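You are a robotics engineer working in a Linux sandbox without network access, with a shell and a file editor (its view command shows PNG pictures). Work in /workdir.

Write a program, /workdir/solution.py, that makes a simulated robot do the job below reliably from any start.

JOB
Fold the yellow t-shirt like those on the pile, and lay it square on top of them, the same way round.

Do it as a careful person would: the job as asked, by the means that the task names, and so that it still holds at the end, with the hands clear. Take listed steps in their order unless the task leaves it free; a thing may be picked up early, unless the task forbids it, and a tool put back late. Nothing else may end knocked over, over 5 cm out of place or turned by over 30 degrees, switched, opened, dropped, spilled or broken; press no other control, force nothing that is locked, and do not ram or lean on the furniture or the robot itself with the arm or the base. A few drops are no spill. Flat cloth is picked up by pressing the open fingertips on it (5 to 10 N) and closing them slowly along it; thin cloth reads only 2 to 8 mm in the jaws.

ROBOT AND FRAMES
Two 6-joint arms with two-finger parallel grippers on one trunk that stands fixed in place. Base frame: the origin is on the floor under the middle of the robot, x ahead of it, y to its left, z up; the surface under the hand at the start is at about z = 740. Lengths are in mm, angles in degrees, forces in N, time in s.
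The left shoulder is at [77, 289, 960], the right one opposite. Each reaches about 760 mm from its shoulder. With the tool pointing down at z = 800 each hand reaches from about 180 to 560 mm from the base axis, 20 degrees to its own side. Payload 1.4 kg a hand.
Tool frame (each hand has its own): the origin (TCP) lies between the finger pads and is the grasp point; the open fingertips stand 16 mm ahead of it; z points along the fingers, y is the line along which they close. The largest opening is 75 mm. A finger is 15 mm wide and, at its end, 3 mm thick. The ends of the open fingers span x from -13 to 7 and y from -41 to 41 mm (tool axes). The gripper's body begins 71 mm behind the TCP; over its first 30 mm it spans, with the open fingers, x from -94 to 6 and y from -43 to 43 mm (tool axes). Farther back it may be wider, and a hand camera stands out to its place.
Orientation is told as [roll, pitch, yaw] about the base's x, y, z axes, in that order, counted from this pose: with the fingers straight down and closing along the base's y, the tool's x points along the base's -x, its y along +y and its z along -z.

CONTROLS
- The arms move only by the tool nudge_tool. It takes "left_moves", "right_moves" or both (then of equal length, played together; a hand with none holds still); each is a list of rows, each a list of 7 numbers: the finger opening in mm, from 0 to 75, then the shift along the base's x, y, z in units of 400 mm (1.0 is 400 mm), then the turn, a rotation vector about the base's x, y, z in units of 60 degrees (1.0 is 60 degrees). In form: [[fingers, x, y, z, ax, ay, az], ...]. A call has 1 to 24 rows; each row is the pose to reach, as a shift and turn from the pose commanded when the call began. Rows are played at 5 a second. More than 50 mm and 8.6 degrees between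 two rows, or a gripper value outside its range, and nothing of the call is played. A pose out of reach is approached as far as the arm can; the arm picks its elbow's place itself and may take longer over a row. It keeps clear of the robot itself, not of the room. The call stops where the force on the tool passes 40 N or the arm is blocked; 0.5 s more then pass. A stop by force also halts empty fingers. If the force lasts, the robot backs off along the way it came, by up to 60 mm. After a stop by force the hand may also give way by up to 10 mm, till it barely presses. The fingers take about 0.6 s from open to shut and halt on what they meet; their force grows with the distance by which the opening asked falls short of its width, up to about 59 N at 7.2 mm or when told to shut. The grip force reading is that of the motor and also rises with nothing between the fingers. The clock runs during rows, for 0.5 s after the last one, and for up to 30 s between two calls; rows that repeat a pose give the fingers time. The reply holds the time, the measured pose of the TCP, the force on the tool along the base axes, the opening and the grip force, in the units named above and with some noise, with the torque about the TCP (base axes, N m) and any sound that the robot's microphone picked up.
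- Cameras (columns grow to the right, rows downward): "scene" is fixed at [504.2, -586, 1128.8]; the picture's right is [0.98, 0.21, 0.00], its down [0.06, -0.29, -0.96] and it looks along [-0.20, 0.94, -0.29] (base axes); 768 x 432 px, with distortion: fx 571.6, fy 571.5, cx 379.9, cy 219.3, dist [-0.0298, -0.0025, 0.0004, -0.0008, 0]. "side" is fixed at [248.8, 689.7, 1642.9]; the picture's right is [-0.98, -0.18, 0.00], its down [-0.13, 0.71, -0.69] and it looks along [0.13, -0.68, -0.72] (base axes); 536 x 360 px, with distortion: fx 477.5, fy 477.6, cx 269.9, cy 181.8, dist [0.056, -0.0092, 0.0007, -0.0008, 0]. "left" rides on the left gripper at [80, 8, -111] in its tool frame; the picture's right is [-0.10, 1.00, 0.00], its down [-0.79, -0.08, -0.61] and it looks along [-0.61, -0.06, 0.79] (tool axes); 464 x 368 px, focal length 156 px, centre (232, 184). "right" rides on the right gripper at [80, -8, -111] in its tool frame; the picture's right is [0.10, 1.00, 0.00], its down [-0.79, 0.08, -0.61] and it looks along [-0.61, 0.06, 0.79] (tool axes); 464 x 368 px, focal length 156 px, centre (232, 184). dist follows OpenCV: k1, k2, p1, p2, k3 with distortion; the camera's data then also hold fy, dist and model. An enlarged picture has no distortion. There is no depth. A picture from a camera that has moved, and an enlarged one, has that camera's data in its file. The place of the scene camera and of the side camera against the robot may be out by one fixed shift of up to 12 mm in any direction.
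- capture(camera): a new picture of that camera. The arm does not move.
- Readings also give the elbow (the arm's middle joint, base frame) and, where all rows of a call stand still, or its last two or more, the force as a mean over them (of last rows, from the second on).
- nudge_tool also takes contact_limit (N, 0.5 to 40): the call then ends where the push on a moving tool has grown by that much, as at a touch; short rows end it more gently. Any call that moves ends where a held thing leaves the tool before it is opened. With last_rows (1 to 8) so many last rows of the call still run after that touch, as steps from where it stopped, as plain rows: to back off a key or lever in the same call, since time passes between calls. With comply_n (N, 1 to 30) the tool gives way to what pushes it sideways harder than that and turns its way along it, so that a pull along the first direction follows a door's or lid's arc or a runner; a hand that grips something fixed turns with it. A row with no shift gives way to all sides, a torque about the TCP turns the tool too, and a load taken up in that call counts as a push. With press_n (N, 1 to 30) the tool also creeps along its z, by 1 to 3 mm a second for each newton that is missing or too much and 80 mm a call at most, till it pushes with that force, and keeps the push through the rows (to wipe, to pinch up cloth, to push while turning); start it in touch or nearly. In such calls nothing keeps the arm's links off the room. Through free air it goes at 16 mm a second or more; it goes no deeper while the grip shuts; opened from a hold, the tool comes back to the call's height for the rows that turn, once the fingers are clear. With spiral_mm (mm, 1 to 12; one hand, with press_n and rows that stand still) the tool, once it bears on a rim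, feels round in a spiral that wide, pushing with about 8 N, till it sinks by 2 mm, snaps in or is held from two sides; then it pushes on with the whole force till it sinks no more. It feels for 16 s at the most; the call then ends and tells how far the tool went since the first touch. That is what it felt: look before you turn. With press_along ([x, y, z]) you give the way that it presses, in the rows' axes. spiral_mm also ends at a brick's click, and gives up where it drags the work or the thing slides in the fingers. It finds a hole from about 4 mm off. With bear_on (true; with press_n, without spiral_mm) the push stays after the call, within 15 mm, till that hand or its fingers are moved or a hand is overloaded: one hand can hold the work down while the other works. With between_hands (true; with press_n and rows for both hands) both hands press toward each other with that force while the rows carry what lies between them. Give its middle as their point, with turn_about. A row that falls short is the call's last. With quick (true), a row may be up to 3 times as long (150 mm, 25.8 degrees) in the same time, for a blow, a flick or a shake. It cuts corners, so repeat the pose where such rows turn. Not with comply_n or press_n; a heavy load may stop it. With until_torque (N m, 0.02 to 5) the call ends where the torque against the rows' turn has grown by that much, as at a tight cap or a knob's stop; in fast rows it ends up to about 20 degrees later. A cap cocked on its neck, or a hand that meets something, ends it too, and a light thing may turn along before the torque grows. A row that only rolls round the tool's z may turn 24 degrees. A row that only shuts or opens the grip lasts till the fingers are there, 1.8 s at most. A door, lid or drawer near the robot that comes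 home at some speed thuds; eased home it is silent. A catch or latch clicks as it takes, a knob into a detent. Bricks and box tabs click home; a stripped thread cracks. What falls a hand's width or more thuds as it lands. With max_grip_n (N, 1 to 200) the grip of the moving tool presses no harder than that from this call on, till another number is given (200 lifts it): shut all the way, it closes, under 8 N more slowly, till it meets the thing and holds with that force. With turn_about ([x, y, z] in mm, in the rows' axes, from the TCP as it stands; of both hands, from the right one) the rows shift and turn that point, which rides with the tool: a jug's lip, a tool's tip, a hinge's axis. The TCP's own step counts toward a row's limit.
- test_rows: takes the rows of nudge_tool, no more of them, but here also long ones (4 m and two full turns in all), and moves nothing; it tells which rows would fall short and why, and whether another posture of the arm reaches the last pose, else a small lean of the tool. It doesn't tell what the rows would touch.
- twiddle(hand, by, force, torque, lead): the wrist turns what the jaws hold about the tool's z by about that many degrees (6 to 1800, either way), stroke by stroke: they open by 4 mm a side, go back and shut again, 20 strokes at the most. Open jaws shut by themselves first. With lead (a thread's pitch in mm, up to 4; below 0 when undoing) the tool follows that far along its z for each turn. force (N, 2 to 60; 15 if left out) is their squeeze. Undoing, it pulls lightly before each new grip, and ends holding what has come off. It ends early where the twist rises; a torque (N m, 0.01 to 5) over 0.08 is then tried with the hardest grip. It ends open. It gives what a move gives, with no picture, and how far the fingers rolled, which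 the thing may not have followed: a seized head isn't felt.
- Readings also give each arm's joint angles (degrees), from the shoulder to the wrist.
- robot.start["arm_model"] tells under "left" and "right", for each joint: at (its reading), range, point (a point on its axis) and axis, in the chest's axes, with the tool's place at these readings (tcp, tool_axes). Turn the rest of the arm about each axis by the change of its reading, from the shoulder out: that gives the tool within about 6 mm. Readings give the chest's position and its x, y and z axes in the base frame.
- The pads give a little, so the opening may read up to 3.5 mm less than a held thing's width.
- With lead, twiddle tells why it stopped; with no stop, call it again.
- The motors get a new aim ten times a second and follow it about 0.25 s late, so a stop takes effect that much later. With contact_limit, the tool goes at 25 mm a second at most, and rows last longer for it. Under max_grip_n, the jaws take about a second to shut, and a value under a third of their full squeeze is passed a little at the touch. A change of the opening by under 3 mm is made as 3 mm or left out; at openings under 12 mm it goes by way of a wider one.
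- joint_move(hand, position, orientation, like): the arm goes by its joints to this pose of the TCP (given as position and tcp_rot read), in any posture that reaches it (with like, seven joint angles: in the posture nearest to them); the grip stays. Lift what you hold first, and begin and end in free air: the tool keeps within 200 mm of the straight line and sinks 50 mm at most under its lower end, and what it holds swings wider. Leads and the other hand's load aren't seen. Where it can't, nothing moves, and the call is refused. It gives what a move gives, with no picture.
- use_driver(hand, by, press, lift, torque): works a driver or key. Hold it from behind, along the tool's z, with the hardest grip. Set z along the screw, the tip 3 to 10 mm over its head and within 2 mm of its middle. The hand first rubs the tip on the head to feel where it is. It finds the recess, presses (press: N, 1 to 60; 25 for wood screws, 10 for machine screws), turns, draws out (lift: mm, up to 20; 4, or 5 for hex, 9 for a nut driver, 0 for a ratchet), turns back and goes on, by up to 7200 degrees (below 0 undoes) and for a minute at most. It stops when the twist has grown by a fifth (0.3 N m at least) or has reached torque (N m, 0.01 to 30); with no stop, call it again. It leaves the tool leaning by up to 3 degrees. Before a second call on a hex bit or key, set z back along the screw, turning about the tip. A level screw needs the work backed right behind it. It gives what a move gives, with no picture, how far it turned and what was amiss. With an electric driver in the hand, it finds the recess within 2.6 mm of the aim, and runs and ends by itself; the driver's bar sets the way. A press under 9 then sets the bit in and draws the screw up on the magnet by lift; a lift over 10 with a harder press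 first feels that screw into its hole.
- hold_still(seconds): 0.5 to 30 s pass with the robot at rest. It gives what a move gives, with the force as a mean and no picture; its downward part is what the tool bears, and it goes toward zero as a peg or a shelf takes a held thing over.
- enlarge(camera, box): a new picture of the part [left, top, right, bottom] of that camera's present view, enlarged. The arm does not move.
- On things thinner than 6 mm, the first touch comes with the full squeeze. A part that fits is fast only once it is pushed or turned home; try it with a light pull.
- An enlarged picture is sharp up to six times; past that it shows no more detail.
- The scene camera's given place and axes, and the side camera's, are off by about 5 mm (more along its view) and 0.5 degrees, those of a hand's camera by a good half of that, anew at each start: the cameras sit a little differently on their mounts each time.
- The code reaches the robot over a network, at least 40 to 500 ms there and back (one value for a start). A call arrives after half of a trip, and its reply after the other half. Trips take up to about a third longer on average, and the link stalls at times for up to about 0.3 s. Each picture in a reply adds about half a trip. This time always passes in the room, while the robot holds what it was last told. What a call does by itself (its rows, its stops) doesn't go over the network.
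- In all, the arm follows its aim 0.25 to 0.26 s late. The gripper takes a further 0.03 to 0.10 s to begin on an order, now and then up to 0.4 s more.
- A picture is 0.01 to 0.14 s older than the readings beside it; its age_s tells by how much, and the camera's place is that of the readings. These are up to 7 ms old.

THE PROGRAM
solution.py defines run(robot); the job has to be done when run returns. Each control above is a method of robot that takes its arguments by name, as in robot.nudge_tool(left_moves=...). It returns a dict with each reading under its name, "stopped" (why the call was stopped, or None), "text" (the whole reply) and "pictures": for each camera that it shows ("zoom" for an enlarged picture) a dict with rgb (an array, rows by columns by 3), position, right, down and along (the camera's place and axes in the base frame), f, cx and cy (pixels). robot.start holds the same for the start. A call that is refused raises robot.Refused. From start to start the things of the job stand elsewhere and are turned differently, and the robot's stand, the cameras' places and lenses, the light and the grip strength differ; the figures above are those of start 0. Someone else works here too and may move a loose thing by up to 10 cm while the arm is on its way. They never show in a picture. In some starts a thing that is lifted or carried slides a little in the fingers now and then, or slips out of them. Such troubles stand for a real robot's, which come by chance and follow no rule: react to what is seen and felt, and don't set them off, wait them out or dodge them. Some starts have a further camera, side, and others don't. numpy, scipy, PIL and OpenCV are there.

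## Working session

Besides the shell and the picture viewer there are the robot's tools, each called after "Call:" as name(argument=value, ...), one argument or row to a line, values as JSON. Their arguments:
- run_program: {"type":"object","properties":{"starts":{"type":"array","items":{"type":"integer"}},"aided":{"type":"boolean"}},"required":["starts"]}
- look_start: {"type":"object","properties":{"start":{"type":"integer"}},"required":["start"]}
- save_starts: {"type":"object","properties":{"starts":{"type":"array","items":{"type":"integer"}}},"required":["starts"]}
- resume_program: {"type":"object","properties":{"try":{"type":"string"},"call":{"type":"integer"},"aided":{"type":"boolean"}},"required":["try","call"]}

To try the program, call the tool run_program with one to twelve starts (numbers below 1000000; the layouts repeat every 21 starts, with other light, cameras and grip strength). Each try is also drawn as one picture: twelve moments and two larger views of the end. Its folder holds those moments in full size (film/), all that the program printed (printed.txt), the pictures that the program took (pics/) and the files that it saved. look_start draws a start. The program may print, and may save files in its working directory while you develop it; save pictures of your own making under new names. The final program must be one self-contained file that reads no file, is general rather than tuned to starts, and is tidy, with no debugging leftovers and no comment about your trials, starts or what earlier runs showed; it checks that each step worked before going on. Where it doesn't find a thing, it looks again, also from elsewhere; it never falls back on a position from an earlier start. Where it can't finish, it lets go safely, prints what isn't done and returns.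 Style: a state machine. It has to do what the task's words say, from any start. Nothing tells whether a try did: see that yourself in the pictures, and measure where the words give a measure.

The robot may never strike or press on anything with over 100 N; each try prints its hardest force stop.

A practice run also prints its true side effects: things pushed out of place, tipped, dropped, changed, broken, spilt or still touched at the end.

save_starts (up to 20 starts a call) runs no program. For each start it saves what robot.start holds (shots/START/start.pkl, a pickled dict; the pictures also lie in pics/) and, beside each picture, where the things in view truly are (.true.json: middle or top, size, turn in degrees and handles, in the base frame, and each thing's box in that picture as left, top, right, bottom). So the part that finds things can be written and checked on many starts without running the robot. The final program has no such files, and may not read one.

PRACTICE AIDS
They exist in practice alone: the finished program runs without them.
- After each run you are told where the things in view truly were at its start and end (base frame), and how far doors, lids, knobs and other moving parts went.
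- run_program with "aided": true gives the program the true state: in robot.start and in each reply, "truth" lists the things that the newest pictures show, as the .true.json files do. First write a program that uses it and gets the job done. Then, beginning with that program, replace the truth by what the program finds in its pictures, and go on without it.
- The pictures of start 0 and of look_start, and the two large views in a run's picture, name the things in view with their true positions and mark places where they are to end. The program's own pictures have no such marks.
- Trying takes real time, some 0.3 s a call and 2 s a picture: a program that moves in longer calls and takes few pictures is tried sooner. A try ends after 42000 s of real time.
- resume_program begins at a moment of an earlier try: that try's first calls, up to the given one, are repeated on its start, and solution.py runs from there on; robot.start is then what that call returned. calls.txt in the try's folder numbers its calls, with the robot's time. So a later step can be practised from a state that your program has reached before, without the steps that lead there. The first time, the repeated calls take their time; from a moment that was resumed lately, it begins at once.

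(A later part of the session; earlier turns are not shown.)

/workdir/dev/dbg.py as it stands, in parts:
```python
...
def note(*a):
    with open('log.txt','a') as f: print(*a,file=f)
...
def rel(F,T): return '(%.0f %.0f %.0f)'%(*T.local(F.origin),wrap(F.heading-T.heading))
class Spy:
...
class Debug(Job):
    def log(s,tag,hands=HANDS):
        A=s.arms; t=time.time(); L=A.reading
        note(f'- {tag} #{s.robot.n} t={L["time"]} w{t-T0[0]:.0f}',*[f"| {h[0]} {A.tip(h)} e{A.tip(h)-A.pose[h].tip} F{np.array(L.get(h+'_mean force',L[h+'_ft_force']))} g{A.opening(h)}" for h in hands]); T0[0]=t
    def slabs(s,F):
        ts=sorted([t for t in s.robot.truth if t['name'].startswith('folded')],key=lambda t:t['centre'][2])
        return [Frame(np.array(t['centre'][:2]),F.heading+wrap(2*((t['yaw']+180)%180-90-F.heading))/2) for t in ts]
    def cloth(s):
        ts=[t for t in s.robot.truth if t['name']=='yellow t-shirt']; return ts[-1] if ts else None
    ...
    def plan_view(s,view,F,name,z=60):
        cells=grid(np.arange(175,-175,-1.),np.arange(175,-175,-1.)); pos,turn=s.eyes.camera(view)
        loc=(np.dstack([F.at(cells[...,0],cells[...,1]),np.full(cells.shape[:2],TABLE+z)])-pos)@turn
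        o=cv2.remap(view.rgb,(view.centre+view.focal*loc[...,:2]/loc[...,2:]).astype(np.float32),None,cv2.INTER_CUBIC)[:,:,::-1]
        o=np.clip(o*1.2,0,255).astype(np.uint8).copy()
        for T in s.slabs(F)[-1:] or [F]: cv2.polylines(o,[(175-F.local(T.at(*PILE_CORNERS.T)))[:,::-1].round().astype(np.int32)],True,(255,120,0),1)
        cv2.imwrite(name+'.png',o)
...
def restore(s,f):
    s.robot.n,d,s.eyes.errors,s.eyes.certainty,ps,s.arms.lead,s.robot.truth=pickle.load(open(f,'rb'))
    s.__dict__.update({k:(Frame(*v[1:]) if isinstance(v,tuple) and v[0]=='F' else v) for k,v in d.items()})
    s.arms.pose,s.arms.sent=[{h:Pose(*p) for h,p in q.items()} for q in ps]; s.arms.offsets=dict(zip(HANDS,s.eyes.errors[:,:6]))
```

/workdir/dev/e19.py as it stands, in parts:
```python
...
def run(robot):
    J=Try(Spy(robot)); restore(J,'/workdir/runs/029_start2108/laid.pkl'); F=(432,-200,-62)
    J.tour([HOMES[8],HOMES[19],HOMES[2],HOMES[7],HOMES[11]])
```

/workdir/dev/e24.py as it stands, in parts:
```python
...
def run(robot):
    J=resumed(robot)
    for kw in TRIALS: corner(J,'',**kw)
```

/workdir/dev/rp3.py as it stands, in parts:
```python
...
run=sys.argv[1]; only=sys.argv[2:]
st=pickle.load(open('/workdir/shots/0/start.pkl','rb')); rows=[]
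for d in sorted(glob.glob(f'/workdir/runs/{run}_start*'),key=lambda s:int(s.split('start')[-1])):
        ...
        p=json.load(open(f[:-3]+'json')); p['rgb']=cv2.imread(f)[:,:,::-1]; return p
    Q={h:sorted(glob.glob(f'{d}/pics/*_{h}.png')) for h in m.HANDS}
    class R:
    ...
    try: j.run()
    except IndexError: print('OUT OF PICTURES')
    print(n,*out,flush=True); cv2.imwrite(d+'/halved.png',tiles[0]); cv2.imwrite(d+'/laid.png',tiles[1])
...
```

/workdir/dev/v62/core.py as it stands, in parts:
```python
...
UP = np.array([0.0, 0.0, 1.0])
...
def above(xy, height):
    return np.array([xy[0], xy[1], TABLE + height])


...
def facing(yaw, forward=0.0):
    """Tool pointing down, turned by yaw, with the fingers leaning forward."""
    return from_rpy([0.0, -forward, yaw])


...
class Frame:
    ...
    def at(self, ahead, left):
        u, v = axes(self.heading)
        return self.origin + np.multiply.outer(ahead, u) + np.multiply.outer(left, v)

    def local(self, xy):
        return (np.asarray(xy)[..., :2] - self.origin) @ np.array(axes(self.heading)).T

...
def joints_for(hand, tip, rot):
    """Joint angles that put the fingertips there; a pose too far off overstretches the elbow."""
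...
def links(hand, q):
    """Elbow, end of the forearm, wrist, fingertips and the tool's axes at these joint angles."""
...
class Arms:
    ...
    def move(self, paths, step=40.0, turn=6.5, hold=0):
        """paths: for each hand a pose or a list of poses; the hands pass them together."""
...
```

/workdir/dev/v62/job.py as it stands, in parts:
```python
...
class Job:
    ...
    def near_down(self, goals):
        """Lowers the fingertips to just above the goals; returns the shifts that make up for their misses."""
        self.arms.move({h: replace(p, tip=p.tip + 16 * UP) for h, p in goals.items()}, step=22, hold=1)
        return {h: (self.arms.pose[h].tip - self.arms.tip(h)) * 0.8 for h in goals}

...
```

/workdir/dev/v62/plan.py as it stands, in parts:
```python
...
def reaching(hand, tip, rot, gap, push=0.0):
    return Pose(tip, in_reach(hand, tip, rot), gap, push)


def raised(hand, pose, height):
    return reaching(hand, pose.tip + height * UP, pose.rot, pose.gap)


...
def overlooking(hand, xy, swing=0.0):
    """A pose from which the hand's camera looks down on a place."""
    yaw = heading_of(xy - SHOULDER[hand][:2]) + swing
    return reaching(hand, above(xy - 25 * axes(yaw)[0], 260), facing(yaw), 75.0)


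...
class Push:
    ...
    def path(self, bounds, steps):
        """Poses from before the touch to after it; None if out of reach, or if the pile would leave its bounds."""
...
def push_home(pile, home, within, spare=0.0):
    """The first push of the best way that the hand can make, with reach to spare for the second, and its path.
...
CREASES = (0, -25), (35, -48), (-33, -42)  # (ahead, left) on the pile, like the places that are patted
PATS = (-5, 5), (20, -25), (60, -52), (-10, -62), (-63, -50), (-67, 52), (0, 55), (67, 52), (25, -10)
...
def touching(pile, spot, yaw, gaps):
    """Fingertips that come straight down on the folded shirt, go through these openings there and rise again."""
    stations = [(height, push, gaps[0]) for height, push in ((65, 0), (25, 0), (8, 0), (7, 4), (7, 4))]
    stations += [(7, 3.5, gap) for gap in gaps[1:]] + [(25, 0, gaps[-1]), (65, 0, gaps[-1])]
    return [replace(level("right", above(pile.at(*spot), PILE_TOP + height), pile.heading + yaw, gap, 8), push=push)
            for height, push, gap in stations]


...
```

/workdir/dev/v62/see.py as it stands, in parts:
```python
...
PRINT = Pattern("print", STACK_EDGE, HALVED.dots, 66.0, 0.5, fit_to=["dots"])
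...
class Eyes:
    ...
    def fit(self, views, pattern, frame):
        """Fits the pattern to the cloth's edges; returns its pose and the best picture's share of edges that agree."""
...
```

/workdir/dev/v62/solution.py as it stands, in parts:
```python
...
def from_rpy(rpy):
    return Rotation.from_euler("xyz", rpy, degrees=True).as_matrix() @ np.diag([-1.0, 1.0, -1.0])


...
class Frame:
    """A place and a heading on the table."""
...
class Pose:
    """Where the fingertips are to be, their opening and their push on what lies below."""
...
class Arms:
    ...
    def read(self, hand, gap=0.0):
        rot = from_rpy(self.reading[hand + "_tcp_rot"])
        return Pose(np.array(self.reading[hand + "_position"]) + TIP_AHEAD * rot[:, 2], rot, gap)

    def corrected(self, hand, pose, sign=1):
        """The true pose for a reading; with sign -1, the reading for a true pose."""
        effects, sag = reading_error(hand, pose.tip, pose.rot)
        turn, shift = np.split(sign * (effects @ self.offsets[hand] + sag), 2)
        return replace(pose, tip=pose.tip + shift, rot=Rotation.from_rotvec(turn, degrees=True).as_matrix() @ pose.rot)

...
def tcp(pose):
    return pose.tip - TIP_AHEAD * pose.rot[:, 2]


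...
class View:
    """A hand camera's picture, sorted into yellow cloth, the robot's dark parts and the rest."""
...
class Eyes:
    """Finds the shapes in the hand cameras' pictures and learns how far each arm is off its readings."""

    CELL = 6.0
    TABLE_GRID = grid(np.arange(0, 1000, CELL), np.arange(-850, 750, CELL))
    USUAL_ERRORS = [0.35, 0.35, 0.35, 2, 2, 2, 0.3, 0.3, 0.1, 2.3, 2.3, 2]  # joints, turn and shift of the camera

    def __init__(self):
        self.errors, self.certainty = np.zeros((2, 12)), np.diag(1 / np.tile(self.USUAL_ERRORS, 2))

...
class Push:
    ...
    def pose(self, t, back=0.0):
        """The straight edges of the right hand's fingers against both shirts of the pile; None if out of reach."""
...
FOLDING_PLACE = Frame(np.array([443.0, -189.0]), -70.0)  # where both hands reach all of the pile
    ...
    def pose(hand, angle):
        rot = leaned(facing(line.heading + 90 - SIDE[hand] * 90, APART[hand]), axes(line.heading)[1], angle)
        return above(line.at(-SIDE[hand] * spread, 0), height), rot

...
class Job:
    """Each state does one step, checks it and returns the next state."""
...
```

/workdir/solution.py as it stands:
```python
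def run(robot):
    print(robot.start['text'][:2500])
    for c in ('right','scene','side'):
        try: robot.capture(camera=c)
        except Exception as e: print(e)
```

Call:
resume_program(
  try="063_start84006",
  call=69,
  aided=true,
)

```text
start 84006: the program ran to its end; ended at 214 s after 3 calls; force stops 1, the hardest at 40 N; side effects: tee pile was pushed out of place; picture: runs/064_start84006/film.png
truly, at the start (base frame, mm): yellow t-shirt middle [480.0, 128.0, 742.0], its own corners (two of the hem, then the upper outer ends) [[249.0, 295.0, 742.0], [248.0, -38.0, 742.0], [594.0, -125.0, 743.0], [595.0, 380.0, 743.0]], the middle of its top edge [683.0, 127.0, 742.0], 100% lying open; folded yellow t-shirt middle [318.0, -354.0, 771.0], turned -73.0 degrees; folded yellow t-shirt middle [316.0, -347.0, 750.0], turned -75.0 degrees
truly, at the end (base frame, mm): yellow t-shirt middle [414.0, -194.0, 795.0], its own corners (two of the hem, then the upper outer ends) [[414.0, -258.0, 783.0], [433.0, -276.0, 786.0], [474.0, -205.0, 789.0], [368.0, -229.0, 783.0]], the middle of its top edge [485.0, -295.0, 783.0], 28% lying open; folded yellow t-shirt middle [420.0, -201.0, 750.0], turned -150.0 degrees; folded yellow t-shirt middle [422.0, -206.0, 771.0], turned -148.0 degrees
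time: 212.1
left_position: [326.1, 331.6, 996.6]
left_tcp_rot: [0.5, -0.4, -2.7]
left_ft_force: [0.1, -0.6, -0.6]
left_moment: [0.03, -0.02, -0.02]
left_finger_gap: 75.0
left_grip_force: 0.0
left_joint angles: [-5.1, 8.2, 0.0, 91.9, 79.4, 90.5, -7.9]
left_elbow: [117.0, 305.0, 1221.1]
right_position: [504.7, -130.2, 774.8]
right_tcp_rot: [0.6, -4.5, 29.9]
right_ft_force: [-6.2, -1.7, -0.1]
right_moment: [-0.02, -0.01, 0.06]
right_finger_gap: 74.8
right_grip_force: 0.1
right_joint angles: [21.3, 63.5, 0.0, 54.1, 58.1, 88.8, -8.6]
right_elbow: [299.1, -207.1, 1078.0]
right joints allow a turn about the tool's z of: [130.0, -110.0]
chest position: [0.1, -0.2, 960.1]
chest axes: [[1.0, 0.0, 0.0], [0.0, 1.0, 0.0], [0.0, 0.0, 1.0]]
stops so far: 1, the hardest at 40 N
stopped in row 6 (right hand): the force on the tool passed its limit at 40 N (the readings are from after the stop); the commanded pose is now the measured one
```

```bash
cd /workdir && cp dev/v62/solution.py solution.py; grep -h -E "^(RAW|ON|OFF) " runs/0{33,35}_*/log.txt 2>/dev/null | sed -E 's/own .*neck/neck/' | cut -c1-200 | head -80; cat dev/e26.py dev/e25.py | head -120; cut -c1-60 runs/063_start84012/calls.txt | sed -n 30,79p | tr '\n' ';'
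```

```text
ON pile err (1 -1 -1) stack (6 -2 -3) print (8 5 0) 0.84 over 6 neck [102.  -7.] c [-6. -2.] 797.0 top 827.0
OFF pile err (-2 -9 -1) stack (-2 -9 -1) print (12 -7 -5) 1.00 over 2 neck [103.  -9.] c [-5. -3.] 797.0 top 827.0
ON pile err (1 2 -0) stack (2 -1 -1) print (3 -0 -7) 0.81 over 10 neck [ 97. -16.] c [-9.  1.] 795.0 top 824.0
OFF pile err (1 -2 -3) stack (1 -2 -3) print (11 -4 -2) 0.91 over 6 neck [ 99. -14.] c [-9.  1.] 794.0 top 823.0
ON pile err (-1 -2 0) stack (5 -4 -0) print (8 -1 -6) 0.84 over 4 neck [104. -10.] c [-4. -1.] 796.0 top 829.0
OFF pile err (-2 -2 -1) stack (-2 -2 -1) print (11 -0 -5) 0.96 over 6 neck [104. -11.] c [-4. -1.] 796.0 top 827.0
ON pile err (5 5 -0) stack (9 4 -2) print (9 11 -5) 0.87 over 8 neck [102.  -4.] c [-6.  4.] 794.0 top 819.0
OFF pile err (11 -1 -4) stack (11 -1 -4) print (15 3 -3) 0.98 over -0 neck [103.  -3.] c [-6.  5.] 794.0 top 818.0
ON pile err (2 4 -0) stack (7 3 -2) print (5 3 -6) 0.86 over 6 neck [104.  -4.] c [-5.  1.] 797.0 top 823.0
OFF pile err (4 5 -2) stack (4 5 -2) print (13 -2 -6) 0.95 over 6 neck [105.  -4.] c [-5.  2.] 797.0 top 823.0
ON pile err (1 2 1) stack (-3 1 -1) print (-1 6 -2) 0.82 over 12 neck [92. -1.] c [-16.  -2.] 796.0 top 839.0
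OFF pile err (-1 -5 0) stack (-1 -5 0) print (1 0 -4) 0.75 over 4 neck [93. -1.] c [-14.  -2.] 796.0 top 839.0
ON pile err (2 -2 -0) stack (-8 -5 -2) print (-11 5 -0) 0.86 over 10 neck [89. -4.] c [-18.   0.] 794.0 top 820.0
OFF pile err (-7 -4 0) stack (-7 -4 0) print (-10 -1 1) 0.92 over 4 neck [89. -1.] c [-17.  -1.] 794.0 top 819.0
ON pile err (1 1 0) stack (10 -1 -2) print (9 5 -2) 0.97 over 6 neck [104. -15.] c [-1. -3.] 795.0 top 824.0
OFF pile err (-5 -4 3) stack (-5 -4 3) print (12 -2 -2) 0.96 over 10 neck [106. -11.] c [-1. -1.] 795.0 top 823.0
ON pile err (1 2 -1) stack (6 2 -3) print (4 13 -5) 0.70 over 2 neck [ 90. -13.] c [-6.  3.] 797.0 top 827.0
OFF pile err (4 -1 -1) stack (4 -1 -1) print (7 6 -5) 0.80 over 2 neck [ 90. -12.] c [-7.  3.] 797.0 top 826.0
ON pile err (3 3 -0) stack (14 0 -1) print (7 9 -1) 0.94 over 8 neck [107.  -8.] c [-1.  2.] 795.0 top 821.0
OFF pile err (-1 -4 -2) stack (-1 -4 -2) print (15 -3 -1) 1.00 over 14 neck [107.  -8.] c [-3.  1.] 795.0 top 821.0
ON pile err (0 6 -1) stack (10 5 -2) print (14 12 -11) 0.81 over 6 neck [104. -21.] c [5. 4.] 797.0 top 829.0
OFF pile err (2 5 -3) stack (2 5 -3) print (25 -4 -9) 0.92 over 8 neck [105. -20.] c [4. 6.] 797.0 top 828.0
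ON pile err (-3 -0 0) stack (-3 -5 -3) print (-0 4 -3) 0.88 over 12 neck [98. -2.] c [-10.  -2.] 796.0 top 822.0
OFF pile err (-7 -2 -1) stack (-7 -2 -1) print (3 6 -2) 0.95 over 10 neck [99. -3.] c [-10.  -2.] 796.0 top 822.0
RAW pile err (1 -1 -1) stack (-1 -4 0) print (0 7 -3) 0.85 over 4 neck [98. -4.] c [-13.  -2.] 793.0 top 817.0 open 0.27
ON pile err (1 -1 -1) stack (-2 -7 -2) print (2 6 -4) 0.93 over 6 neck [99. -3.] c [-12.  -3.] 792.0 top 811.0 open 0.27
OFF pile err (-7 -5 -1) stack (-7 -5 -1) print (-1 2 -1) 1.00 over 4 neck [100.   0.] c [-13.  -3.] 792.0 top 811.0 open 0.27
RAW pile err (2 2 0) stack (-4 2 -2) print (-6 13 1) 0.80 over 6 neck [89. -0.] c [-17.  -1.] 794.0 top 823.0 open 0.26
ON pile err (1 2 0) stack (-1 -1 -1) print (-7 12 1) 0.89 over 6 neck [92.  3.] c [-17.  -2.] 792.0 top 814.0 open 0.27
OFF pile err (-2 3 2) stack (-2 3 2) print (-5 9 2) 0.94 over 4 neck [92.  6.] c [-17.  -0.] 792.0 top 812.0 open 0.27
RAW pile err (2 6 0) stack (-2 5 -1) print (-6 21 1) 0.85 over 12 neck [91.  7.] c [-17.   4.] 794.0 top 820.0 open 0.28
ON pile err (2 6 0) stack (-2 3 0) print (-4 22 2) 0.92 over 8 neck [92. 10.] c [-17.   4.] 792.0 top 815.0 open 0.28
OFF pile err (3 5 5) stack (3 5 5) print (0 11 2) 0.95 over 12 neck [94. 13.] c [-17.   3.] 792.0 top 814.0 open 0.28
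RAW pile err (3 6 -0) stack (4 5 -1) print (1 5 -2) 0.87 over 4 neck [100.  -8.] c [-9.  2.] 794.0 top 821.0 open 0.26
ON pile err (3 6 -0) stack (4 5 0) print (1 7 -2) 0.95 over 2 neck [101.  -6.] c [-8.  2.] 793.0 top 814.0 open 0.28
OFF pile err (4 -3 1) stack (4 -3 1) print (5 -6 -1) 1.00 over 2 neck [101.  -5.] c [-9.  2.] 793.0 top 815.0 open 0.28
RAW pile err (-1 5 -1) stack (-8 4 -1) print (-12 13 3) 0.84 over 14 neck [91.  9.] c [-19.   1.] 795.0 top 822.0 open 0.26
ON pile err (-1 5 -1) stack (-10 3 -1) print (-11 12 1) 0.92 over 10 neck [92. 10.] c [-18.   1.] 793.0 top 811.0 open 0.27
OFF pile err (-4 2 -2) stack (-4 2 -2) print (-4 8 1) 1.00 over 2 neck [91. 13.] c [-18.   2.] 793.0 top 812.0 open 0.27
RAW pile err (0 1 -0) stack (1 1 -2) print (-5 9 2) 0.68 over 6 neck [96.  3.] c [-8.  5.] 795.0 top 823.0 open 0.27
ON pile err (0 1 -0) stack (2 1 -2) print (-5 10 0) 0.80 over 6 neck [97.  5.] c [-8.  5.] 793.0 top 813.0 open 0.28
OFF pile err (-1 1 -1) stack (-1 1 -1) print (-5 5 1) 0.94 over 4 neck [96.  5.] c [-8.  4.] 793.0 top 815.0 open 0.27
RAW pile err (0 -0 -0) stack (-2 -1 0) print (-3 9 4) 0.84 over 4 neck [97.  6.] c [-13.  -1.] 795.0 top 829.0 open 0.26
ON pile err (0 -0 -0) stack (-3 -5 1) print (-2 7 2) 0.92 over 4 neck [99.  7.] c [-13.  -1.] 792.0 top 816.0 open 0.28
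OFF pile err (1 -7 0) stack (1 -7 0) print (0 4 1) 1.00 over 6 neck [99.  7.] c [-12.  -1.] 792.0 top 816.0 open 0.27
RAW pile err (2 2 0) stack (-2 3 -2) print (-1 12 -3) 0.82 over 4 neck [97. -3.] c [-12.   3.] 795.0 top 823.0 open 0.26
ON pile err (2 2 0) stack (1 1 -2) print (2 13 -2) 0.94 over 4 neck [100.   1.] c [-12.   3.] 792.0 top 814.0 open 0.27
OFF pile err (-3 2 -2) stack (-3 2 -2) print (5 11 1) 0.99 over 2 neck [100.   2.] c [-12.   3.] 792.0 top 814.0 open 0.27
RAW pile err (3 1 -0) stack (0 -1 -0) print (2 10 -4) 0.81 over 2 neck [ 91. -15.] c [-9. -2.] 796.0 top 827.0 open 0.25
ON pile err (3 1 -0) stack (1 -3 -0) print (5 3 -7) 0.79 over 4 neck [ 96. -11.] c [-8. -1.] 794.0 top 817.0 open 0.27
OFF pile err (-0 -2 -1) stack (-0 -2 -1) print (7 2 -8) 0.89 over 2 neck [ 97. -11.] c [-7. -1.] 794.0 top 817.0 open 0.27
RAW pile err (0 4 -1) stack (-4 3 -2) print (-5 12 -3) 0.88 over 10 neck [94. -9.] c [-17.   5.] 794.0 top 825.0 open 0.27
ON pile err (0 4 -1) stack (-4 1 -1) print (-4 10 -2) 0.96 over 8 neck [97. -5.] c [-17.   5.] 792.0 top 814.0 open 0.28
OFF pile err (1 8 1) stack (1 8 1) print (2 11 -1) 1.00 over 6 neck [97. -3.] c [-16.   6.] 792.0 top 814.0 open 0.28
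RAW pile err (-0 2 1) stack (-3 -1 -1) print (-8 8 -0) 0.82 over 8 neck [97. -1.] c [-16.   1.] 795.0 top 819.0 open 0.28
ON pile err (-0 2 1) stack (-4 -4 -3) print (-7 9 -1) 0.93 over 6 neck [97.  2.] c [-17.   1.] 793.0 top 812.0 open 0.28
OFF pile err (-1 -1 -0) stack (-1 -1 -0) print (-3 5 -1) 1.00 over 6 neck [97.  1.] c [-17.   2.] 793.0 top 812.0 open 0.29
RAW pile err (2 -1 -0) stack (2 -2 -2) print (1 14 2) 0.80 over 4 neck [97. -5.] c [-8.  0.] 796.0 top 824.0 open 0.26
ON pile err (2 -1 -0) stack (3 -4 -1) print (1 11 -1) 0.88 over 4 neck [100.  -0.] c [-7.  1.] 794.0 top 817.0 open 0.27
OFF pile err (-7 -5 -1) stack (-7 -5 -1) print (-2 4 -0) 1.00 over 2 neck [100.   2.] c [-8.  1.] 794.0 top 817.0 open 0.27
import __main__
Full=[c for c in Debug.__subclasses__()][0]
class Try2(Full):
    def pinch(s,goals,least):
        F=s.halved or s.shirt; first=s.halved is None; press=s.press; n=[0]; opening=s.arms.opening
        def pr(g,push):
            n[0]+=1
            if n[0]==1 and first: g={**g,'right':replace(g['right'],gap=27.)}
            press(g,push)
        def shape():
            s.robot.capture(camera='scene'); t=s.cloth(); note('   own',F.local(np.array(t['own_corners'])).ravel(),'neck',F.local(t['neck']))
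        s.press=pr; s.arms.opening=lambda h:opening(h)*(0.1 if h=='right' and n[0]==1 and FORCE[first] else 1)
        r=Job.pinch(s,goals,least); del s.press,s.arms.opening; s.log('pinched',goals); shape(); return r
FORCE={True:True,False:True}
def run(robot):
    J=resumed(robot,Try2); go(J,J.grip_shirt)
TRIALS=[dict(dz=-7),dict(dz=-5,early=6),dict(dz=5),dict(dz=9),dict(dz=13),dict(dz=17)]
30 68.4 s nudge_tool;31 70.1 s nudge_tool;32 72.2 s nudge_tool;33 73.4 s nudge_tool;34 77.5 s nudge_tool;35 77.6 s capture;36 80.5 s nudge_tool;37 80.6 s capture;38 86.8 s nudge_tool;39 86.8 s capture;40 87.0 s capture;41 89.0 s nudge_tool;42 90.7 s nudge_tool;43 96.3 s nudge_tool;44 97.3 s nudge_tool;45 101.7 s nudge_tool;46 105.5 s nudge_tool;47 110.2 s nudge_tool;48 113.9 s nudge_tool;49 118.1 s nudge_tool;50 122.7 s nudge_tool;51 127.1 s nudge_tool;52 128.5 s nudge_tool;53 129.9 s nudge_tool;54 134.6 s nudge_tool;55 141.7 s nudge_tool;56 148.1 s nudge_tool;57 153.5 s nudge_tool;58 158.9 s nudge_tool;59 164.3 s nudge_tool;60 169.7 s nudge_tool;61 175.0 s nudge_tool;62 176.2 s nudge_tool;63 178.7 s nudge_tool;64 178.8 s capture;65 181.7 s nudge_tool;66 181.7 s capture;67 187.2 s nudge_tool;68 188.8 s nudge_tool;69 192.1 s nudge_tool;70 193.6 s nudge_tool;71 198.6 s nudge_tool;72 198.7 s capture;73 202.8 s nudge_tool;74 204.5 s nudge_tool;75 207.8 s nudge_tool;76 209.2 s nudge_tool;77 214.2 s nudge_tool;78 214.3 s capture;79 217.2 s nudge_tool;
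```

```bash
cd /workdir && export OMP_NUM_THREADS=1 OPENBLAS_NUM_THREADS=1 && cat > dev/state.py <<'E'
"""replay a try with a perfect fake arm and store the job's state after each travel: state.py TRYDIR..."""
import sys,glob,json,pickle,types,cv2,os,numpy as np
st0=pickle.load(open('/workdir/shots/0/start.pkl','rb'))
for d in sys.argv[1:]:
    d='/workdir/runs/'+d
    m=types.ModuleType('m'); sys.modules['m']=m; exec(open(d+'/solution.py').read(),m.__dict__)
    def cam(p): return np.array(p['position']),np.column_stack([p['right'],p['down'],p['along']])
    MOUNT={}
    for h in m.HANDS:
        R=m.from_rpy(st0[h+'_tcp_rot']); c,A=cam(st0['pictures'][h]); MOUNT[h]=R.T@(c-np.array(st0[h+'_position'])),R.T@A
    def load(f):
        p=json.load(open(f[:-3]+'json')); p['rgb']=cv2.imread(f)[:,:,::-1]; return p
    def pose_of(h,p):
        c,A=cam(p); u,_,v=np.linalg.svd(A@MOUNT[h][1].T); Rt=u@v; return m.Pose(c-Rt@MOUNT[h][0]+16*Rt[:,2],Rt,0)
    Q={h:sorted(glob.glob(f'{d}/pics/*_{h}.png')) for h in m.HANDS}
    calls=[l.split()[3] for l in open(d+'/calls.txt')]; caps=[i+1 for i,c in enumerate(calls) if c=='capture']
    def put(r,h,P):
        r[h+'_position']=m.tcp(P); r[h+'_tcp_rot']=m.Rotation.from_matrix(P.rot@np.diag([-1.,1,-1])).as_euler('xyz',degrees=True)
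    class R:
        Refused=KeyError; start=dict(st0); n=0
    for h in m.HANDS: put(R.start,h,pose_of(h,load(Q[h][0])))
    class A(m.Arms):
        def play(s,rows):
            R.n+=1; s.sent.update(rows[-1]); s.reading=dict(s.reading)
            for h in rows[0]: put(s.reading,h,s.corrected(h,s.pose[h],-1)); s.reading[h+'_finger_gap']=max(s.pose[h].gap,5)
    out=[]
    class J(m.Job):
        def view(s,h,reply=None):
            p=load(Q[h].pop(0)); return m.View(h,p,pose_of(h,p))
        def look(s,*hs):
            for h in hs: R.n=caps.pop(0)
            return [s.view(h) for h in hs]
        def travel(s,*a):
            m.Job.travel(s,*a); who=sys._getframe(1).f_code.co_name
            dd={k:v for k,v in s.__dict__.items() if k not in ('robot','arms','eyes','trail')}
            os.makedirs(d+'/st',exist_ok=True)
            pickle.dump((R.n,{k:(('F',v.origin,v.heading) if isinstance(v,m.Frame) else v) for k,v in dd.items()},s.eyes.errors,s.eyes.certainty,[{h:tuple(p.__dict__.values()) for h,p in q.items()} for q in (s.arms.pose,s.arms.sent)],s.arms.lead,[]),open(f'{d}/st/{R.n}.pkl','wb')); out.append(f'{who}:{R.n}')
    j=J(R); j.arms=A(R)
    try: j.run()
    except IndexError: out.append('OUT OF PICTURES')
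    print(d,*out,'of',len(calls))
E
python3 dev/state.py 063_start84012 063_start84006; cat dev/e19.py; cat dev/e24.py | head -60
```

```text
/workdir/runs/063_start84012 survey:1 grip_shirt:4 find:16 find:18 draw_pile:20 find:26 draw_pile:28 find:34 find:36 grip_halved:38 smooth:54 find:63 find:65 return_pile:67 find:71 return_pile:73 find:77 park:79 of 79
/workdir/runs/063_start84006 survey:1 grip_shirt:4 find:16 find:18 draw_pile:20 find:26 draw_pile:28 find:34 find:36 grip_halved:38 smooth:54 find:63 find:65 return_pile:67 find:71 return_pile:74 find:78 park:80 of 80
HOMES=[(457,-405,23),(476,-457,19),(332,-359,22),(376,-317,16),(360,-301,31),(550,-377,-20),(316,-347,15),(428,-309,-30),(451,-327,-1),(427,-303,1),(432,-445,8),(538,-248,9),(451,-305,-28),(383,-449,-30),(449,-394,6),(482,-487,19),(342,-310,-32),(463,-368,-27),(407,-446,5),(473,-472,11),(442,-390,-7)]
class Try(Debug):
    def locate(s,*a): return Job.locate(s,*a)
    def tour(s,goals):
        for g in goals:
            s.home=Frame(np.array(g[:2],float),g[2]); s.attempts.clear(); note('GOAL',g)
            while True:
                s.find_pile(); T=s.slabs(s.pile); note('   est',fs(s.pile),'lower',rel(T[0],s.pile),'upper-lower',rel(T[1],T[0]))
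                n=s.attempts['p']=s.attempts['p']+1
                if s.pile.near(s.home,18+4*n,12+2*n) or n>4: break
                f=push_home(s.pile,s.home) or push_round(s.pile,s.home)
                if not f: break
                push,path=f; s.travel({"right": raised("right", path[0], 85)})
                miss=s.near_down({"right": path[0]})["right"]
                path=[replace(p,tip=p.tip+miss*(k<2)) for k,p in enumerate(path)]; out=[]
                for part in (path[:2],path[2:3],path[3:6],path[6:-1]):
                    s.arms.move({"right":part},step=20,turn=6); out+=[s.arms.tip('right')-s.arms.pose['right'].tip,'F%.0f'%s.arms.reading['right_ft_force'][2]]
                note(f'push {push.direction:.0f}/{push.chord:.0f}/{push.turn:.0f} miss',miss,*out); s.pile=push.frame(1)
                s.arms.move({"right": [path[-1], raised("right", path[-1], 85)]}, step=30)
first_push=_first_push
def run(robot):
    J=Try(Spy(robot)); restore(J,'/workdir/runs/029_start2108/laid.pkl'); F=(432,-200,-62)
    J.tour([HOMES[8],HOMES[19],HOMES[2],HOMES[7],HOMES[11]])
def corner(J,tag,dz=0,side=0,early=0,lean=4,prof=((56,9.3),(0,0),(-11,0),(-22,0)),step=20):
    J.find_pile(); P=J.pile; before=J.slabs(P); F=Frame(P.origin,P.heading+315); c=F.local(P.at(*PILE_CORNERS.T)); a,l=c[c[:,0].argmin()]
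    path=[Pose(above(F.at(a+30-b+early,l+side),PUSH_HEIGHT+dz+h),facing(F.heading+180,lean),75.) for b,h in prof]
    J.travel({'right':raised('right',path[0],85)}); miss=J.near_down({'right':path[0]})['right']
    path=[replace(p,tip=p.tip+miss*(k<2)) for k,p in enumerate(path)]; A=J.arms; stop=''
    try: A.move({'right':path},step=step,turn=6)
    except Halted as e: stop=str(e)[:20]
    e=A.tip('right')-path[-1].tip; r=A.corrected('right',A.read('right')).rot; f=np.array(A.reading['right_ft_force']); u,v=axes(F.heading)
    J.robot.capture(camera='right'); after=J.slabs(P)
    note('T',tag,'dz',dz,'side',side,'early',early,'lean',lean,stop,'err along %.0f left %.0f z %.1f'%(e[:2]@u,e[:2]@v,e[2]),'lean now %.1f'%np.degrees(np.arcsin(-r[:2,2]@u)),'F %.0f %.0f %.0f'%(f[:2]@u,f[:2]@v,f[2]),'grip',A.reading['right_grip_force'],'moved',*['(%.0f %.0f %.0f)'%(*(F.local(y.origin)-F.local(x.origin)),wrap(y.heading-x.heading)) for x,y in zip(before,after)])
    b=A.change('right',np.r_[-22*u,4]); A.move({'right':[b,raised('right',b,85)]},step=30)
def run(robot):
    J=resumed(robot)
    for kw in TRIALS: corner(J,'',**kw)
```

```bash
cd /workdir && cat > dev/e27.py <<'E'
class Try(Debug):
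    def locate(s,*a): return Job.locate(s,*a)
    def snap(s,name):
        p=s.pile; s.travel({'right':overlooking('right',p.origin)}); v=s.look('right'); t=s.cloth(); T=s.slabs(p)[-1]
        R,a=s.eyes.fit(v,PRINT,p); s.plan_view(v[0],p,name)
        note(name,'pile err',rel(p,T),'print',rel(R,T),'%.2f'%a,'own',T.local(np.array(t['own_corners'])).ravel(),'neck',T.local(t['neck']),'c',T.local(t['centre']),t['centre'][2],'top',t['top_z'],'open',t['lies_open'])
    def low(s,name):
        p=s.pile; tip=above(p.at(0,215),75); s.travel({'right':s.PARKED['right'],'left':reaching('left',tip,facing(p.heading-90+180,0),75.)})
        r=s.robot.capture(camera='left'); cv2.imwrite(name+'.png',np.asarray(r['pictures']['left']['rgb'],np.uint8)[:,:,::-1]); s.travel({'left':s.PARKED['left']})
    def do(s,path): s.travel({'right':path[0]}); s.arms.move({'right':path},step=25,hold=1)
def run(robot):
    J=Try(Spy(robot)); restore(J,'/workdir/runs/063_start84012/st/54.pkl'); p=J.pile
    J.snap('a')
    J.do([q for spot in CREASES for q in touching(p,spot,140,(52,59,65,72,72,72))]); J.snap('b')
    J.do([q for spot in ((20,50),) for q in touching(p,spot,90,(45,52,59,65,72,72,72))]); J.snap('c')
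    J.do([q for spot in PATS for q in touching(p,spot,90,(45,45))]); J.snap('d')
E
dev/mk.sh dev/core.py dev/see.py dev/plan.py dev/job.py dev/dbg.py dev/e27.py
```

```text
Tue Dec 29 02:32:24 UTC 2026
```

Call:
resume_program(
  try="063_start84012",
  call=54,
  aided=true,
)

```text
start 84012: the program ran to its end; ended at 202 s after 20 calls; force stops 0; side effects: tee pile was pushed out of place; picture: runs/065_start84012/film.png
truly, at the start (base frame, mm): yellow t-shirt middle [485.0, 157.0, 742.0], its own corners (two of the hem, then the upper outer ends) [[276.0, 351.0, 742.0], [235.0, 20.0, 742.0], [568.0, -107.0, 743.0], [630.0, 393.0, 743.0]], the middle of its top edge [686.0, 132.0, 742.0], 100% lying open; folded yellow t-shirt middle [452.0, -314.0, 771.0], turned -116.0 degrees; folded yellow t-shirt middle [451.0, -305.0, 750.0], turned -118.0 degrees
truly, at the end (base frame, mm): yellow t-shirt middle [435.0, -194.0, 794.0], its own corners (two of the hem, then the upper outer ends) [[456.0, -273.0, 783.0], [454.0, -301.0, 783.0], [486.0, -193.0, 797.0], [401.0, -218.0, 783.0]], the middle of its top edge [488.0, -295.0, 790.0], 27% lying open; folded yellow t-shirt middle [433.0, -200.0, 771.0], turned -151.0 degrees; folded yellow t-shirt middle [432.0, -196.0, 750.0], turned -154.0 degrees
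```

```bash
cd /workdir && cat > dev/row.py <<'E'
import sys,cv2,numpy as np,glob
rows=[[cv2.imread(f) for f in sorted(glob.glob(p))] for p in sys.argv[1:]]; n=max(map(len,rows))
cv2.imwrite('/workdir/dev/t.png',np.vstack([np.hstack(r+[r[0]*0]*(n-len(r))) for r in rows]))
E
d=$(ls -d runs/* | tail -1); cat $d/log.txt $d/printed.txt; python3 dev/row.py "$d/?.png"
```

```text
a pile err (1 6 -1) print (8 11 -8) 0.68 own [ 76. -15.  99. -34.  18.  51.  -0. -38.] neck [99. -5.] c [-7.  5.] 797.0 top 828.0 open 0.25
b pile err (1 6 -1) print (15 9 -5) 0.99 own [ 76. -16.  98. -31.  20.  51.   0. -37.] neck [108.   1.] c [-5.  4.] 795.0 top 823.0 open 0.26
c pile err (1 6 -1) print (12 12 -4) 0.95 own [ 76. -16.  98. -31.  20.  50.   0. -37.] neck [108.   1.] c [-4.  5.] 795.0 top 819.0 open 0.26
d pile err (1 6 -1) print (12 11 -5) 1.00 own [ 75. -15.  99. -31.  20.  50.   0. -37.] neck [110.   2.] c [-4.  5.] 794.0 top 817.0 open 0.27
```

View /workdir/dev/t.png

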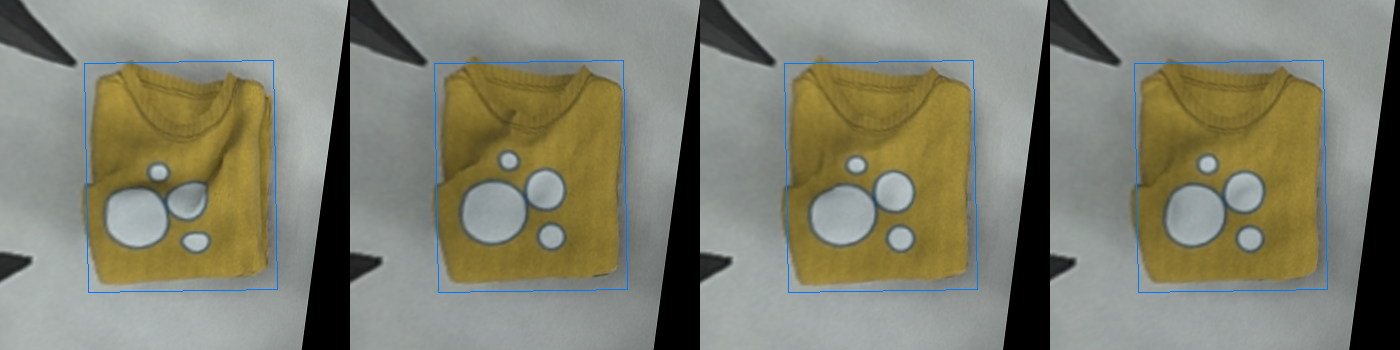

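```bash
cd /workdir && cp dev/v62/solution.py solution.py && export OMP_NUM_THREADS=1 OPENBLAS_NUM_THREADS=1 && ls runs/036_*/pre.pkl runs/045_*/pre.pkl runs/062_*/pre.pkl runs/035_*/raw.pkl 2>/dev/null | sed 's/_start.*//' | uniq -c; for r in 035 036 045 062; do grep -h -E "^(LAY_DOWN|FOLD_OVER|TWIST|GRIP_MIDDLE|APART)" $(ls -d runs/${r}_* | head -1)/solution.py | cut -c1-110; echo; done
cat > dev/rg.py <<'E'
import pickle,glob,re,numpy as np,sys
sys.path.insert(0,'/workdir/dev/v62'); import solution as m
np.set_printoptions(suppress=True,linewidth=200,precision=1)
X=[];Y=[];N=[]
for run,dx in (('036',5),('045',5),('062',0),('063',0)):
    for l in open(f'/workdir/dev/truth_{run}.txt'):
        if not l.strip(): continue
        n,cx,cy,cz,nx,ny,x1,y1,a1,x2,y2,a2=[float(x) for x in l.split()[:12]]
        try: o,h,e,c=pickle.load(open(f'/workdir/runs/{run}_start{int(n)}/pre.pkl','rb'))
        except FileNotFoundError: continue
        T=m.Frame(np.array([x1,y1]),a1+90)
        X.append(np.r_[e[0,3:6],e[1,3:6],e[0,6:8],e[1,6:8],m.FOLDING_PLACE.local(o),h+70]); Y.append(np.r_[T.local([nx,ny])+[dx,0],T.local([cx,cy])+[dx,0],cz]); N.append((run,int(n)))
X=np.array(X);Y=np.array(Y)
for n,x,y in zip(N,X,Y): print(n,x[[0,1,2,3,4,5,10,11,12]],y)
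print(Y.mean(0),Y.std(0))
names='L4 L5 L6 R4 R5 R6 Lcx Lcy Rcx Rcy px py ph'.split()
np.set_printoptions(precision=2)
for i,k in enumerate(names): print(k,np.array([np.corrcoef(X[:,i],Y[:,j])[0,1] for j in range(5)]),np.array([np.polyfit(X[:,i],Y[:,j],1)[0] for j in range(4)]))
A=np.c_[X[:,:6],np.ones(len(X))]; b=np.linalg.lstsq(A,Y,rcond=None)[0]; print(b.T,(Y-A@b).std(0)*np.sqrt(len(X)/(len(X)-7)))
E
python3 dev/rg.py
```

```text
     12 runs/035
      4 runs/036
     12 runs/045
     12 runs/062
GRIP_MIDDLE, GRIP_SPREAD, SIDE_GRIP = -24.0, 68.0, -88.0
APART = {"left": 36.0, "right": 15.0}
TWIST = 4.5  # makes up for the collar end, which spreads to the right when it is let go
LAY_DOWN = (6, -35, 346, 25), (6, -88, 335, 25), (6, 5, 248, 23), (2, 98, 162, 22)
FOLD_OVER = (1, 71, 151, 18), (0, 8, 99, 15), (-1, -45, 44, 15), (-2, -81, 12, 15)

GRIP_MIDDLE, GRIP_SPREAD, SIDE_GRIP = -24.0, 68.0, -88.0
APART = {"left": 36.0, "right": 15.0}
TWIST = 4.5  # makes up for the collar end, which spreads to the right when it is let go
LAY_DOWN = (6, -35, 346, 25), (6, -88, 335, 25), (6, 5, 248, 23), (2, 98, 162, 22)
FOLD_OVER = (1, 71, 151, 18), (0, 8, 99, 15), (-1, -45, 44, 15), (-2, -81, 12, 15)

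GRIP_MIDDLE, GRIP_SPREAD, SIDE_GRIP = -24.0, 68.0, -88.0
APART = {"left": 36.0, "right": 15.0}
TWIST = 4.5  # makes up for the collar end, which spreads to the right when it is let go
LAY_DOWN = (6, -35, 346, 25), (6, -88, 335, 25), (6, 5, 248, 23), (2, 98, 162, 22)
FOLD_OVER = (1, 71, 151, 18), (0, 8, 99, 15), (-1, -45, 44, 15), (-2, -81, 12, 15)

GRIP_MIDDLE, GRIP_SPREAD, SIDE_GRIP = -24.0, 68.0, -88.0
APART = {"left": 36.0, "right": 15.0}
TWIST = 4.5  # makes up for the collar end, which spreads to the right when it is let go
LAY_DOWN = (11, -35, 346, 25), (11, -88, 335, 25), (11, 5, 248, 23), (7, 98, 162, 22)
FOLD_OVER = (6, 71, 151, 18), (5, 8, 99, 15), (4, -45, 44, 15), (3, -81, 12, 15)

('036', 8400) [-0.1 -1.6  2.9 -2.4  3.8  0.2  0.2 -6.2  7.8] [108.3  -7.   -0.    3.8 793. ]
('036', 8410) [ -0.3  -2.5  -1.9  -0.    0.7   2.3   3.2 -10.2   7.6] [104.9  -7.2  -4.7   3.2 793. ]
('036', 8416) [  2.1  -1.3  -1.5  -0.6   1.3   1.1   8.3 -10.4   5. ] [ 89.9  -4.2 -16.9  -0.7 793. ]
('036', 31503) [-0.6  1.6 -2.5  1.5  2.6 -2.8 -0.9 -7.6  6.7] [102.7   1.2  -7.4  -2.1 794. ]
('045', 52511) [  1.    0.    0.    2.5   0.2  -2.4   3.2 -17.2   8.5] [111.9   4.7  -6.2   5.2 792. ]
('045', 63011) [  1.    0.3  -0.5   2.2   0.1  -3.    0.2 -10.8   4.7] [109.2  13.2  -7.9   4.2 792. ]
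('045', 52504) [  3.5   1.1  -0.6  -0.8  -1.1  -1.1  -0.4 -10.5   5.6] [116.4   2.7   6.4   2.7 793. ]
('045', 52505) [-1.   0.8  0.9  3.6 -0.8  3.  10.8 -6.1  5.8] [ 96.5  11.7 -13.6   1.5 793. ]
('045', 52506) [  0.8  -1.    2.3  -2.8  -0.3   1.8   5.4 -10.8   8.2] [ 96.2  10.2 -15.1  -2.2 794. ]
('045', 52507) [-1.5 -0.3  0.8 -1.8  1.3  0.1  8.6 -5.3  6.8] [102.6   9.1  -8.3   1.9 792. ]
('045', 52508) [  0.8  -0.5  -4.8  -3.3   0.4  -1.9  10.8 -10.7   7.1] [ 94.6   8.3 -10.6  -6.1 795. ]
('045', 52509) [  2.3   1.2   0.4  -1.1   1.2   0.8   4.5 -11.7   4.3] [110.  -3.  -3.  -5. 792.]
('045', 52512) [-1.8  0.8 -0.1 -0.3  2.  -0.1  5.9 -9.6  7.1] [105.2  -1.9 -12.9   4.6 792. ]
('045', 52513) [  0.1   1.   -4.4  -0.    1.5  -2.   16.9 -10.3   3. ] [ 95.7   3.3  -7.5   6.  793. ]
('045', 52519) [ 0.9 -2.8 -1.3 -1.9 -0.2 -1.8  9.8 -4.   4.7] [102.1  12.  -15.3   6.2 792. ]
('045', 63016) [  2.2  -1.2  -1.5  -0.6   1.1   1.7   4.9 -13.6   2.2] [108.6  -0.5  -5.4  -4.8 792. ]
('062', 73500) [  0.2  -2.    2.7  -2.    3.5  -0.1   1.3 -11.8   7.1] [109.4   3.4 -11.4   0.5 794. ]
('062', 73501) [  2.6   1.6  -3.3  -0.8   0.4   4.5   7.9 -12.7   8. ] [107.6  10.   -9.5  -0.2 794. ]
('062', 73502) [ -0.4   0.2  -0.6   1.6  -0.    0.3   2.9 -11.8   6.8] [106.2  14.8  -8.6  -2.6 791. ]
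('062', 73503) [ -1.    1.7  -2.9   1.9   1.8  -3.2   4.8 -13.2   8.1] [103.9  13.2  -5.4   5.6 793. ]
('062', 73508) [ 0.4 -0.3 -4.4 -3.6  0.7 -1.6  3.8 -7.7  5.7] [101.8  11.8 -12.1   4.8 791. ]
('062', 73510) [ -0.4  -2.3  -1.7  -0.1   0.9   2.5   7.9 -10.4   6.8] [101.1   5.3 -12.4   5.  791. ]
('062', 73511) [  0.9   0.3  -0.    2.5   0.2  -2.6   9.1 -18.7   6.5] [102.9  12.3  -4.1  -0.6 794. ]
('062', 73514) [ -0.9  -1.3   0.4   1.6   1.2  -0.7   6.5 -12.1   7. ] [113.9  -6.    2.1   0.9 794. ]
('062', 73515) [ -3.    0.5   0.3  -1.3   0.3  -0.    7.6 -10.2   6. ] [109.8  16.5  -5.2   4.2 792. ]
('062', 73517) [ 2.4 -1.   1.9 -1.1  0.9 -0.1 11.5 -2.5  6.5] [115.2  -7.2   2.7  -4.3 794. ]
('062', 73518) [ 0.8 -0.7  1.4  1.   0.8  1.6  7.5 -6.1  4.9] [109.3   7.2  -5.9   2.2 794. ]
('062', 73520) [-3.  -2.3 -0.2  0.7 -1.5  1.5 10.7 -9.9  5.1] [101.3   5.1   0.6   3.1 794. ]
('063', 84004) [  3.6   1.   -0.9  -1.   -1.2  -1.2   1.5 -12.7   4. ] [106.   -2.7  -7.4   5.2 793. ]
('063', 84005) [-1.1  0.7  0.9  3.6 -0.6  3.3 12.8 -5.2  4. ] [ 96.2  17.2 -19.8   3.1 791. ]
('063', 84006) [  0.7  -0.8   2.8  -2.9  -0.1   2.2   6.4 -12.1   7.2] [109.1   6.1 -15.   -1.7 795. ]
('063', 84007) [-1.3 -0.7  0.4 -1.9  1.5  0.1  7.3 -9.6  8.1] [112.2   2.2   1.3   1.8 793. ]
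('063', 84009) [  2.1   1.3   0.1  -1.1   1.5   0.4  -0.2 -10.6   3.8] [106.7  12.5 -10.1   4.  793. ]
('063', 84012) [-2.1  0.8 -0.5 -0.2  1.7 -0.9  7.2 -7.4  7.9] [110.5   2.6  -3.9   4.7 794. ]
('063', 84013) [  0.1   1.   -4.4  -0.2   1.4  -1.7  14.9 -10.1   1.5] [106.9   2.8  -3.7   2.5 793. ]
('063', 84016) [  2.2  -1.2  -1.3  -0.5   1.4   1.5   9.  -11.8   3.4] [107.1   7.9  -9.1   1.4 792. ]
('063', 84019) [ 0.9 -2.7 -1.4 -1.9 -0.3 -1.9 10.8 -9.6  5. ] [ 97.4   5.2 -17.2  -0.9 792. ]
[105.1   5.2  -7.6   1.5 792.9] [6.1 6.9 6.  3.3 1.1]
L4 [ 0.14 -0.21  0.   -0.3   0.06] [ 0.52 -0.87  0.01 -0.62]
L5 [0.12 0.26 0.12 0.07 0.02] [0.57 1.34 0.56 0.19]
L6 [ 0.34 -0.1   0.07 -0.1   0.15] [ 1.04 -0.34  0.21 -0.17]
R4 [-0.02  0.21  0.06  0.19 -0.16] [-0.06  0.77  0.2   0.35]
R5 [ 0.17 -0.37  0.13  0.    0.08] [ 0.9  -2.16  0.67  0.01]
R6 [-0.09 -0.01 -0.23 -0.19 -0.01] [-0.3  -0.05 -0.72 -0.34]
Lcx [-0.01 -0.16  0.01 -0.08 -0.12] [ -0.63 -11.91   0.77  -2.92]
Lcy [-0.26 -0.07 -0.04  0.19 -0.13] [-15.88  -4.98  -2.13   6.46]
Rcx [ 0.03 -0.02 -0.03 -0.17  0.03] [ 1.32 -1.05 -1.49 -4.22]
Rcy [-0.01  0.28 -0.17  0.2  -0.16] [-0.45 12.6  -6.55  4.3 ]
px [-0.42  0.13 -0.19 -0.04  0.04] [-0.6   0.21 -0.27 -0.03]
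py [-0.11 -0.05 -0.09  0.09 -0.09] [-0.22 -0.11 -0.17  0.1 ]
ph [ 0.15 -0.05  0.09 -0.02  0.29] [ 0.52 -0.19  0.32 -0.03]
[[  0.68   0.89   1.39  -0.09   0.75  -0.58 105.35]
 [ -1.28   1.48  -0.13  -0.12  -2.49  -0.06   7.88]
 [  0.13   0.45   0.52   0.15   0.5   -0.79  -7.58]
 [ -0.6    0.02  -0.12   0.21  -0.13  -0.3    1.85]
 [  0.02   0.1    0.11  -0.11   0.03  -0.03 792.91]] [5.9  6.44 6.33 3.42 1.16]
```

```bash
cd /workdir && cat > dev/e28.py <<'E'
class Try(Debug):
    def locate(s,*a): return Job.locate(s,*a)
def run(robot):
    J=Try(Spy(robot)); restore(J,'/workdir/runs/063_start84006/st/67.pkl'); A=J.arms
    push,path=push_home(J.pile,J.home,2.6,spare=20) or push_home(J.pile,J.home,2.6)
    note('q',*[joints_for('right',p.tip,p.rot)[2].round() for p in path])
    def shifted(p):
        q=joints_for('right',p.tip,p.rot); q[0]+=35; return Pose(*links('right',q)[3:],p.gap)
    def go(tag,ps,step,parts):
        J.travel({'right':raised('right',ps[0],85)}); miss=J.near_down({'right':ps[0]})['right']
        ps=[replace(p,tip=p.tip+miss*(k<2)) for k,p in enumerate(ps)]
        try:
            for a,b in parts:
                A.move({'right':ps[a:b]},step=step,turn=6); J.log(f'{tag} {a}:{b}',['right'])
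        except Halted as e: J.log(tag+' halted',['right'])
        p=A.pose['right']; A.move({'right':[replace(p,tip=p.tip+np.r_[18,10,4]),raised('right',replace(p,tip=p.tip+np.r_[18,10,4]),85)]},step=30)
    air=[replace(p,tip=p.tip+12*UP) for p in map(shifted,path)]
    J.travel({'left':Pose(above([250,480],240),facing(40),75.)})
    for step in (20,30,45): go(f'air{step}',air[:6],step,[(0,6)])
    go('airparts',air[:6],20,[(0,1),(1,2),(2,3),(3,4),(4,6)])
    go('real',path[:6],20,[(0,1),(1,2),(2,3),(3,4),(4,6)])
E
dev/mk.sh dev/core.py dev/see.py dev/plan.py dev/job.py dev/dbg.py dev/e28.py; export OMP_NUM_THREADS=1 OPENBLAS_NUM_THREADS=1; (python3 dev/rp2.py 045 > dev/p45.txt; python3 dev/rp2.py 062 > dev/p62.txt) > /dev/null 2>&1 &
```

```text
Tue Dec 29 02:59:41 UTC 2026
```

Call:
resume_program(
  try="063_start84006",
  call=67,
  aided=true,
)

```text
start 84006: the program ran to its end; ended at 269 s after 29 calls; force stops 0; side effects: tee pile was pushed out of place; picture: runs/066_start84006/film.png
truly, at the start (base frame, mm): yellow t-shirt middle [480.0, 128.0, 742.0], its own corners (two of the hem, then the upper outer ends) [[249.0, 295.0, 742.0], [248.0, -38.0, 742.0], [594.0, -125.0, 743.0], [595.0, 380.0, 743.0]], the middle of its top edge [683.0, 127.0, 742.0], 100% lying open; folded yellow t-shirt middle [318.0, -354.0, 771.0], turned -73.0 degrees; folded yellow t-shirt middle [316.0, -347.0, 750.0], turned -75.0 degrees
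truly, at the end (base frame, mm): yellow t-shirt middle [352.0, -258.0, 795.0], its own corners (two of the hem, then the upper outer ends) [[380.0, -315.0, 783.0], [405.0, -323.0, 786.0], [410.0, -241.0, 790.0], [326.0, -309.0, 783.0]], the middle of its top edge [460.0, -318.0, 783.0], 28% lying open; folded yellow t-shirt middle [365.0, -264.0, 771.0], turned -122.0 degrees; folded yellow t-shirt middle [363.0, -257.0, 750.0], turned -124.0 degrees
```

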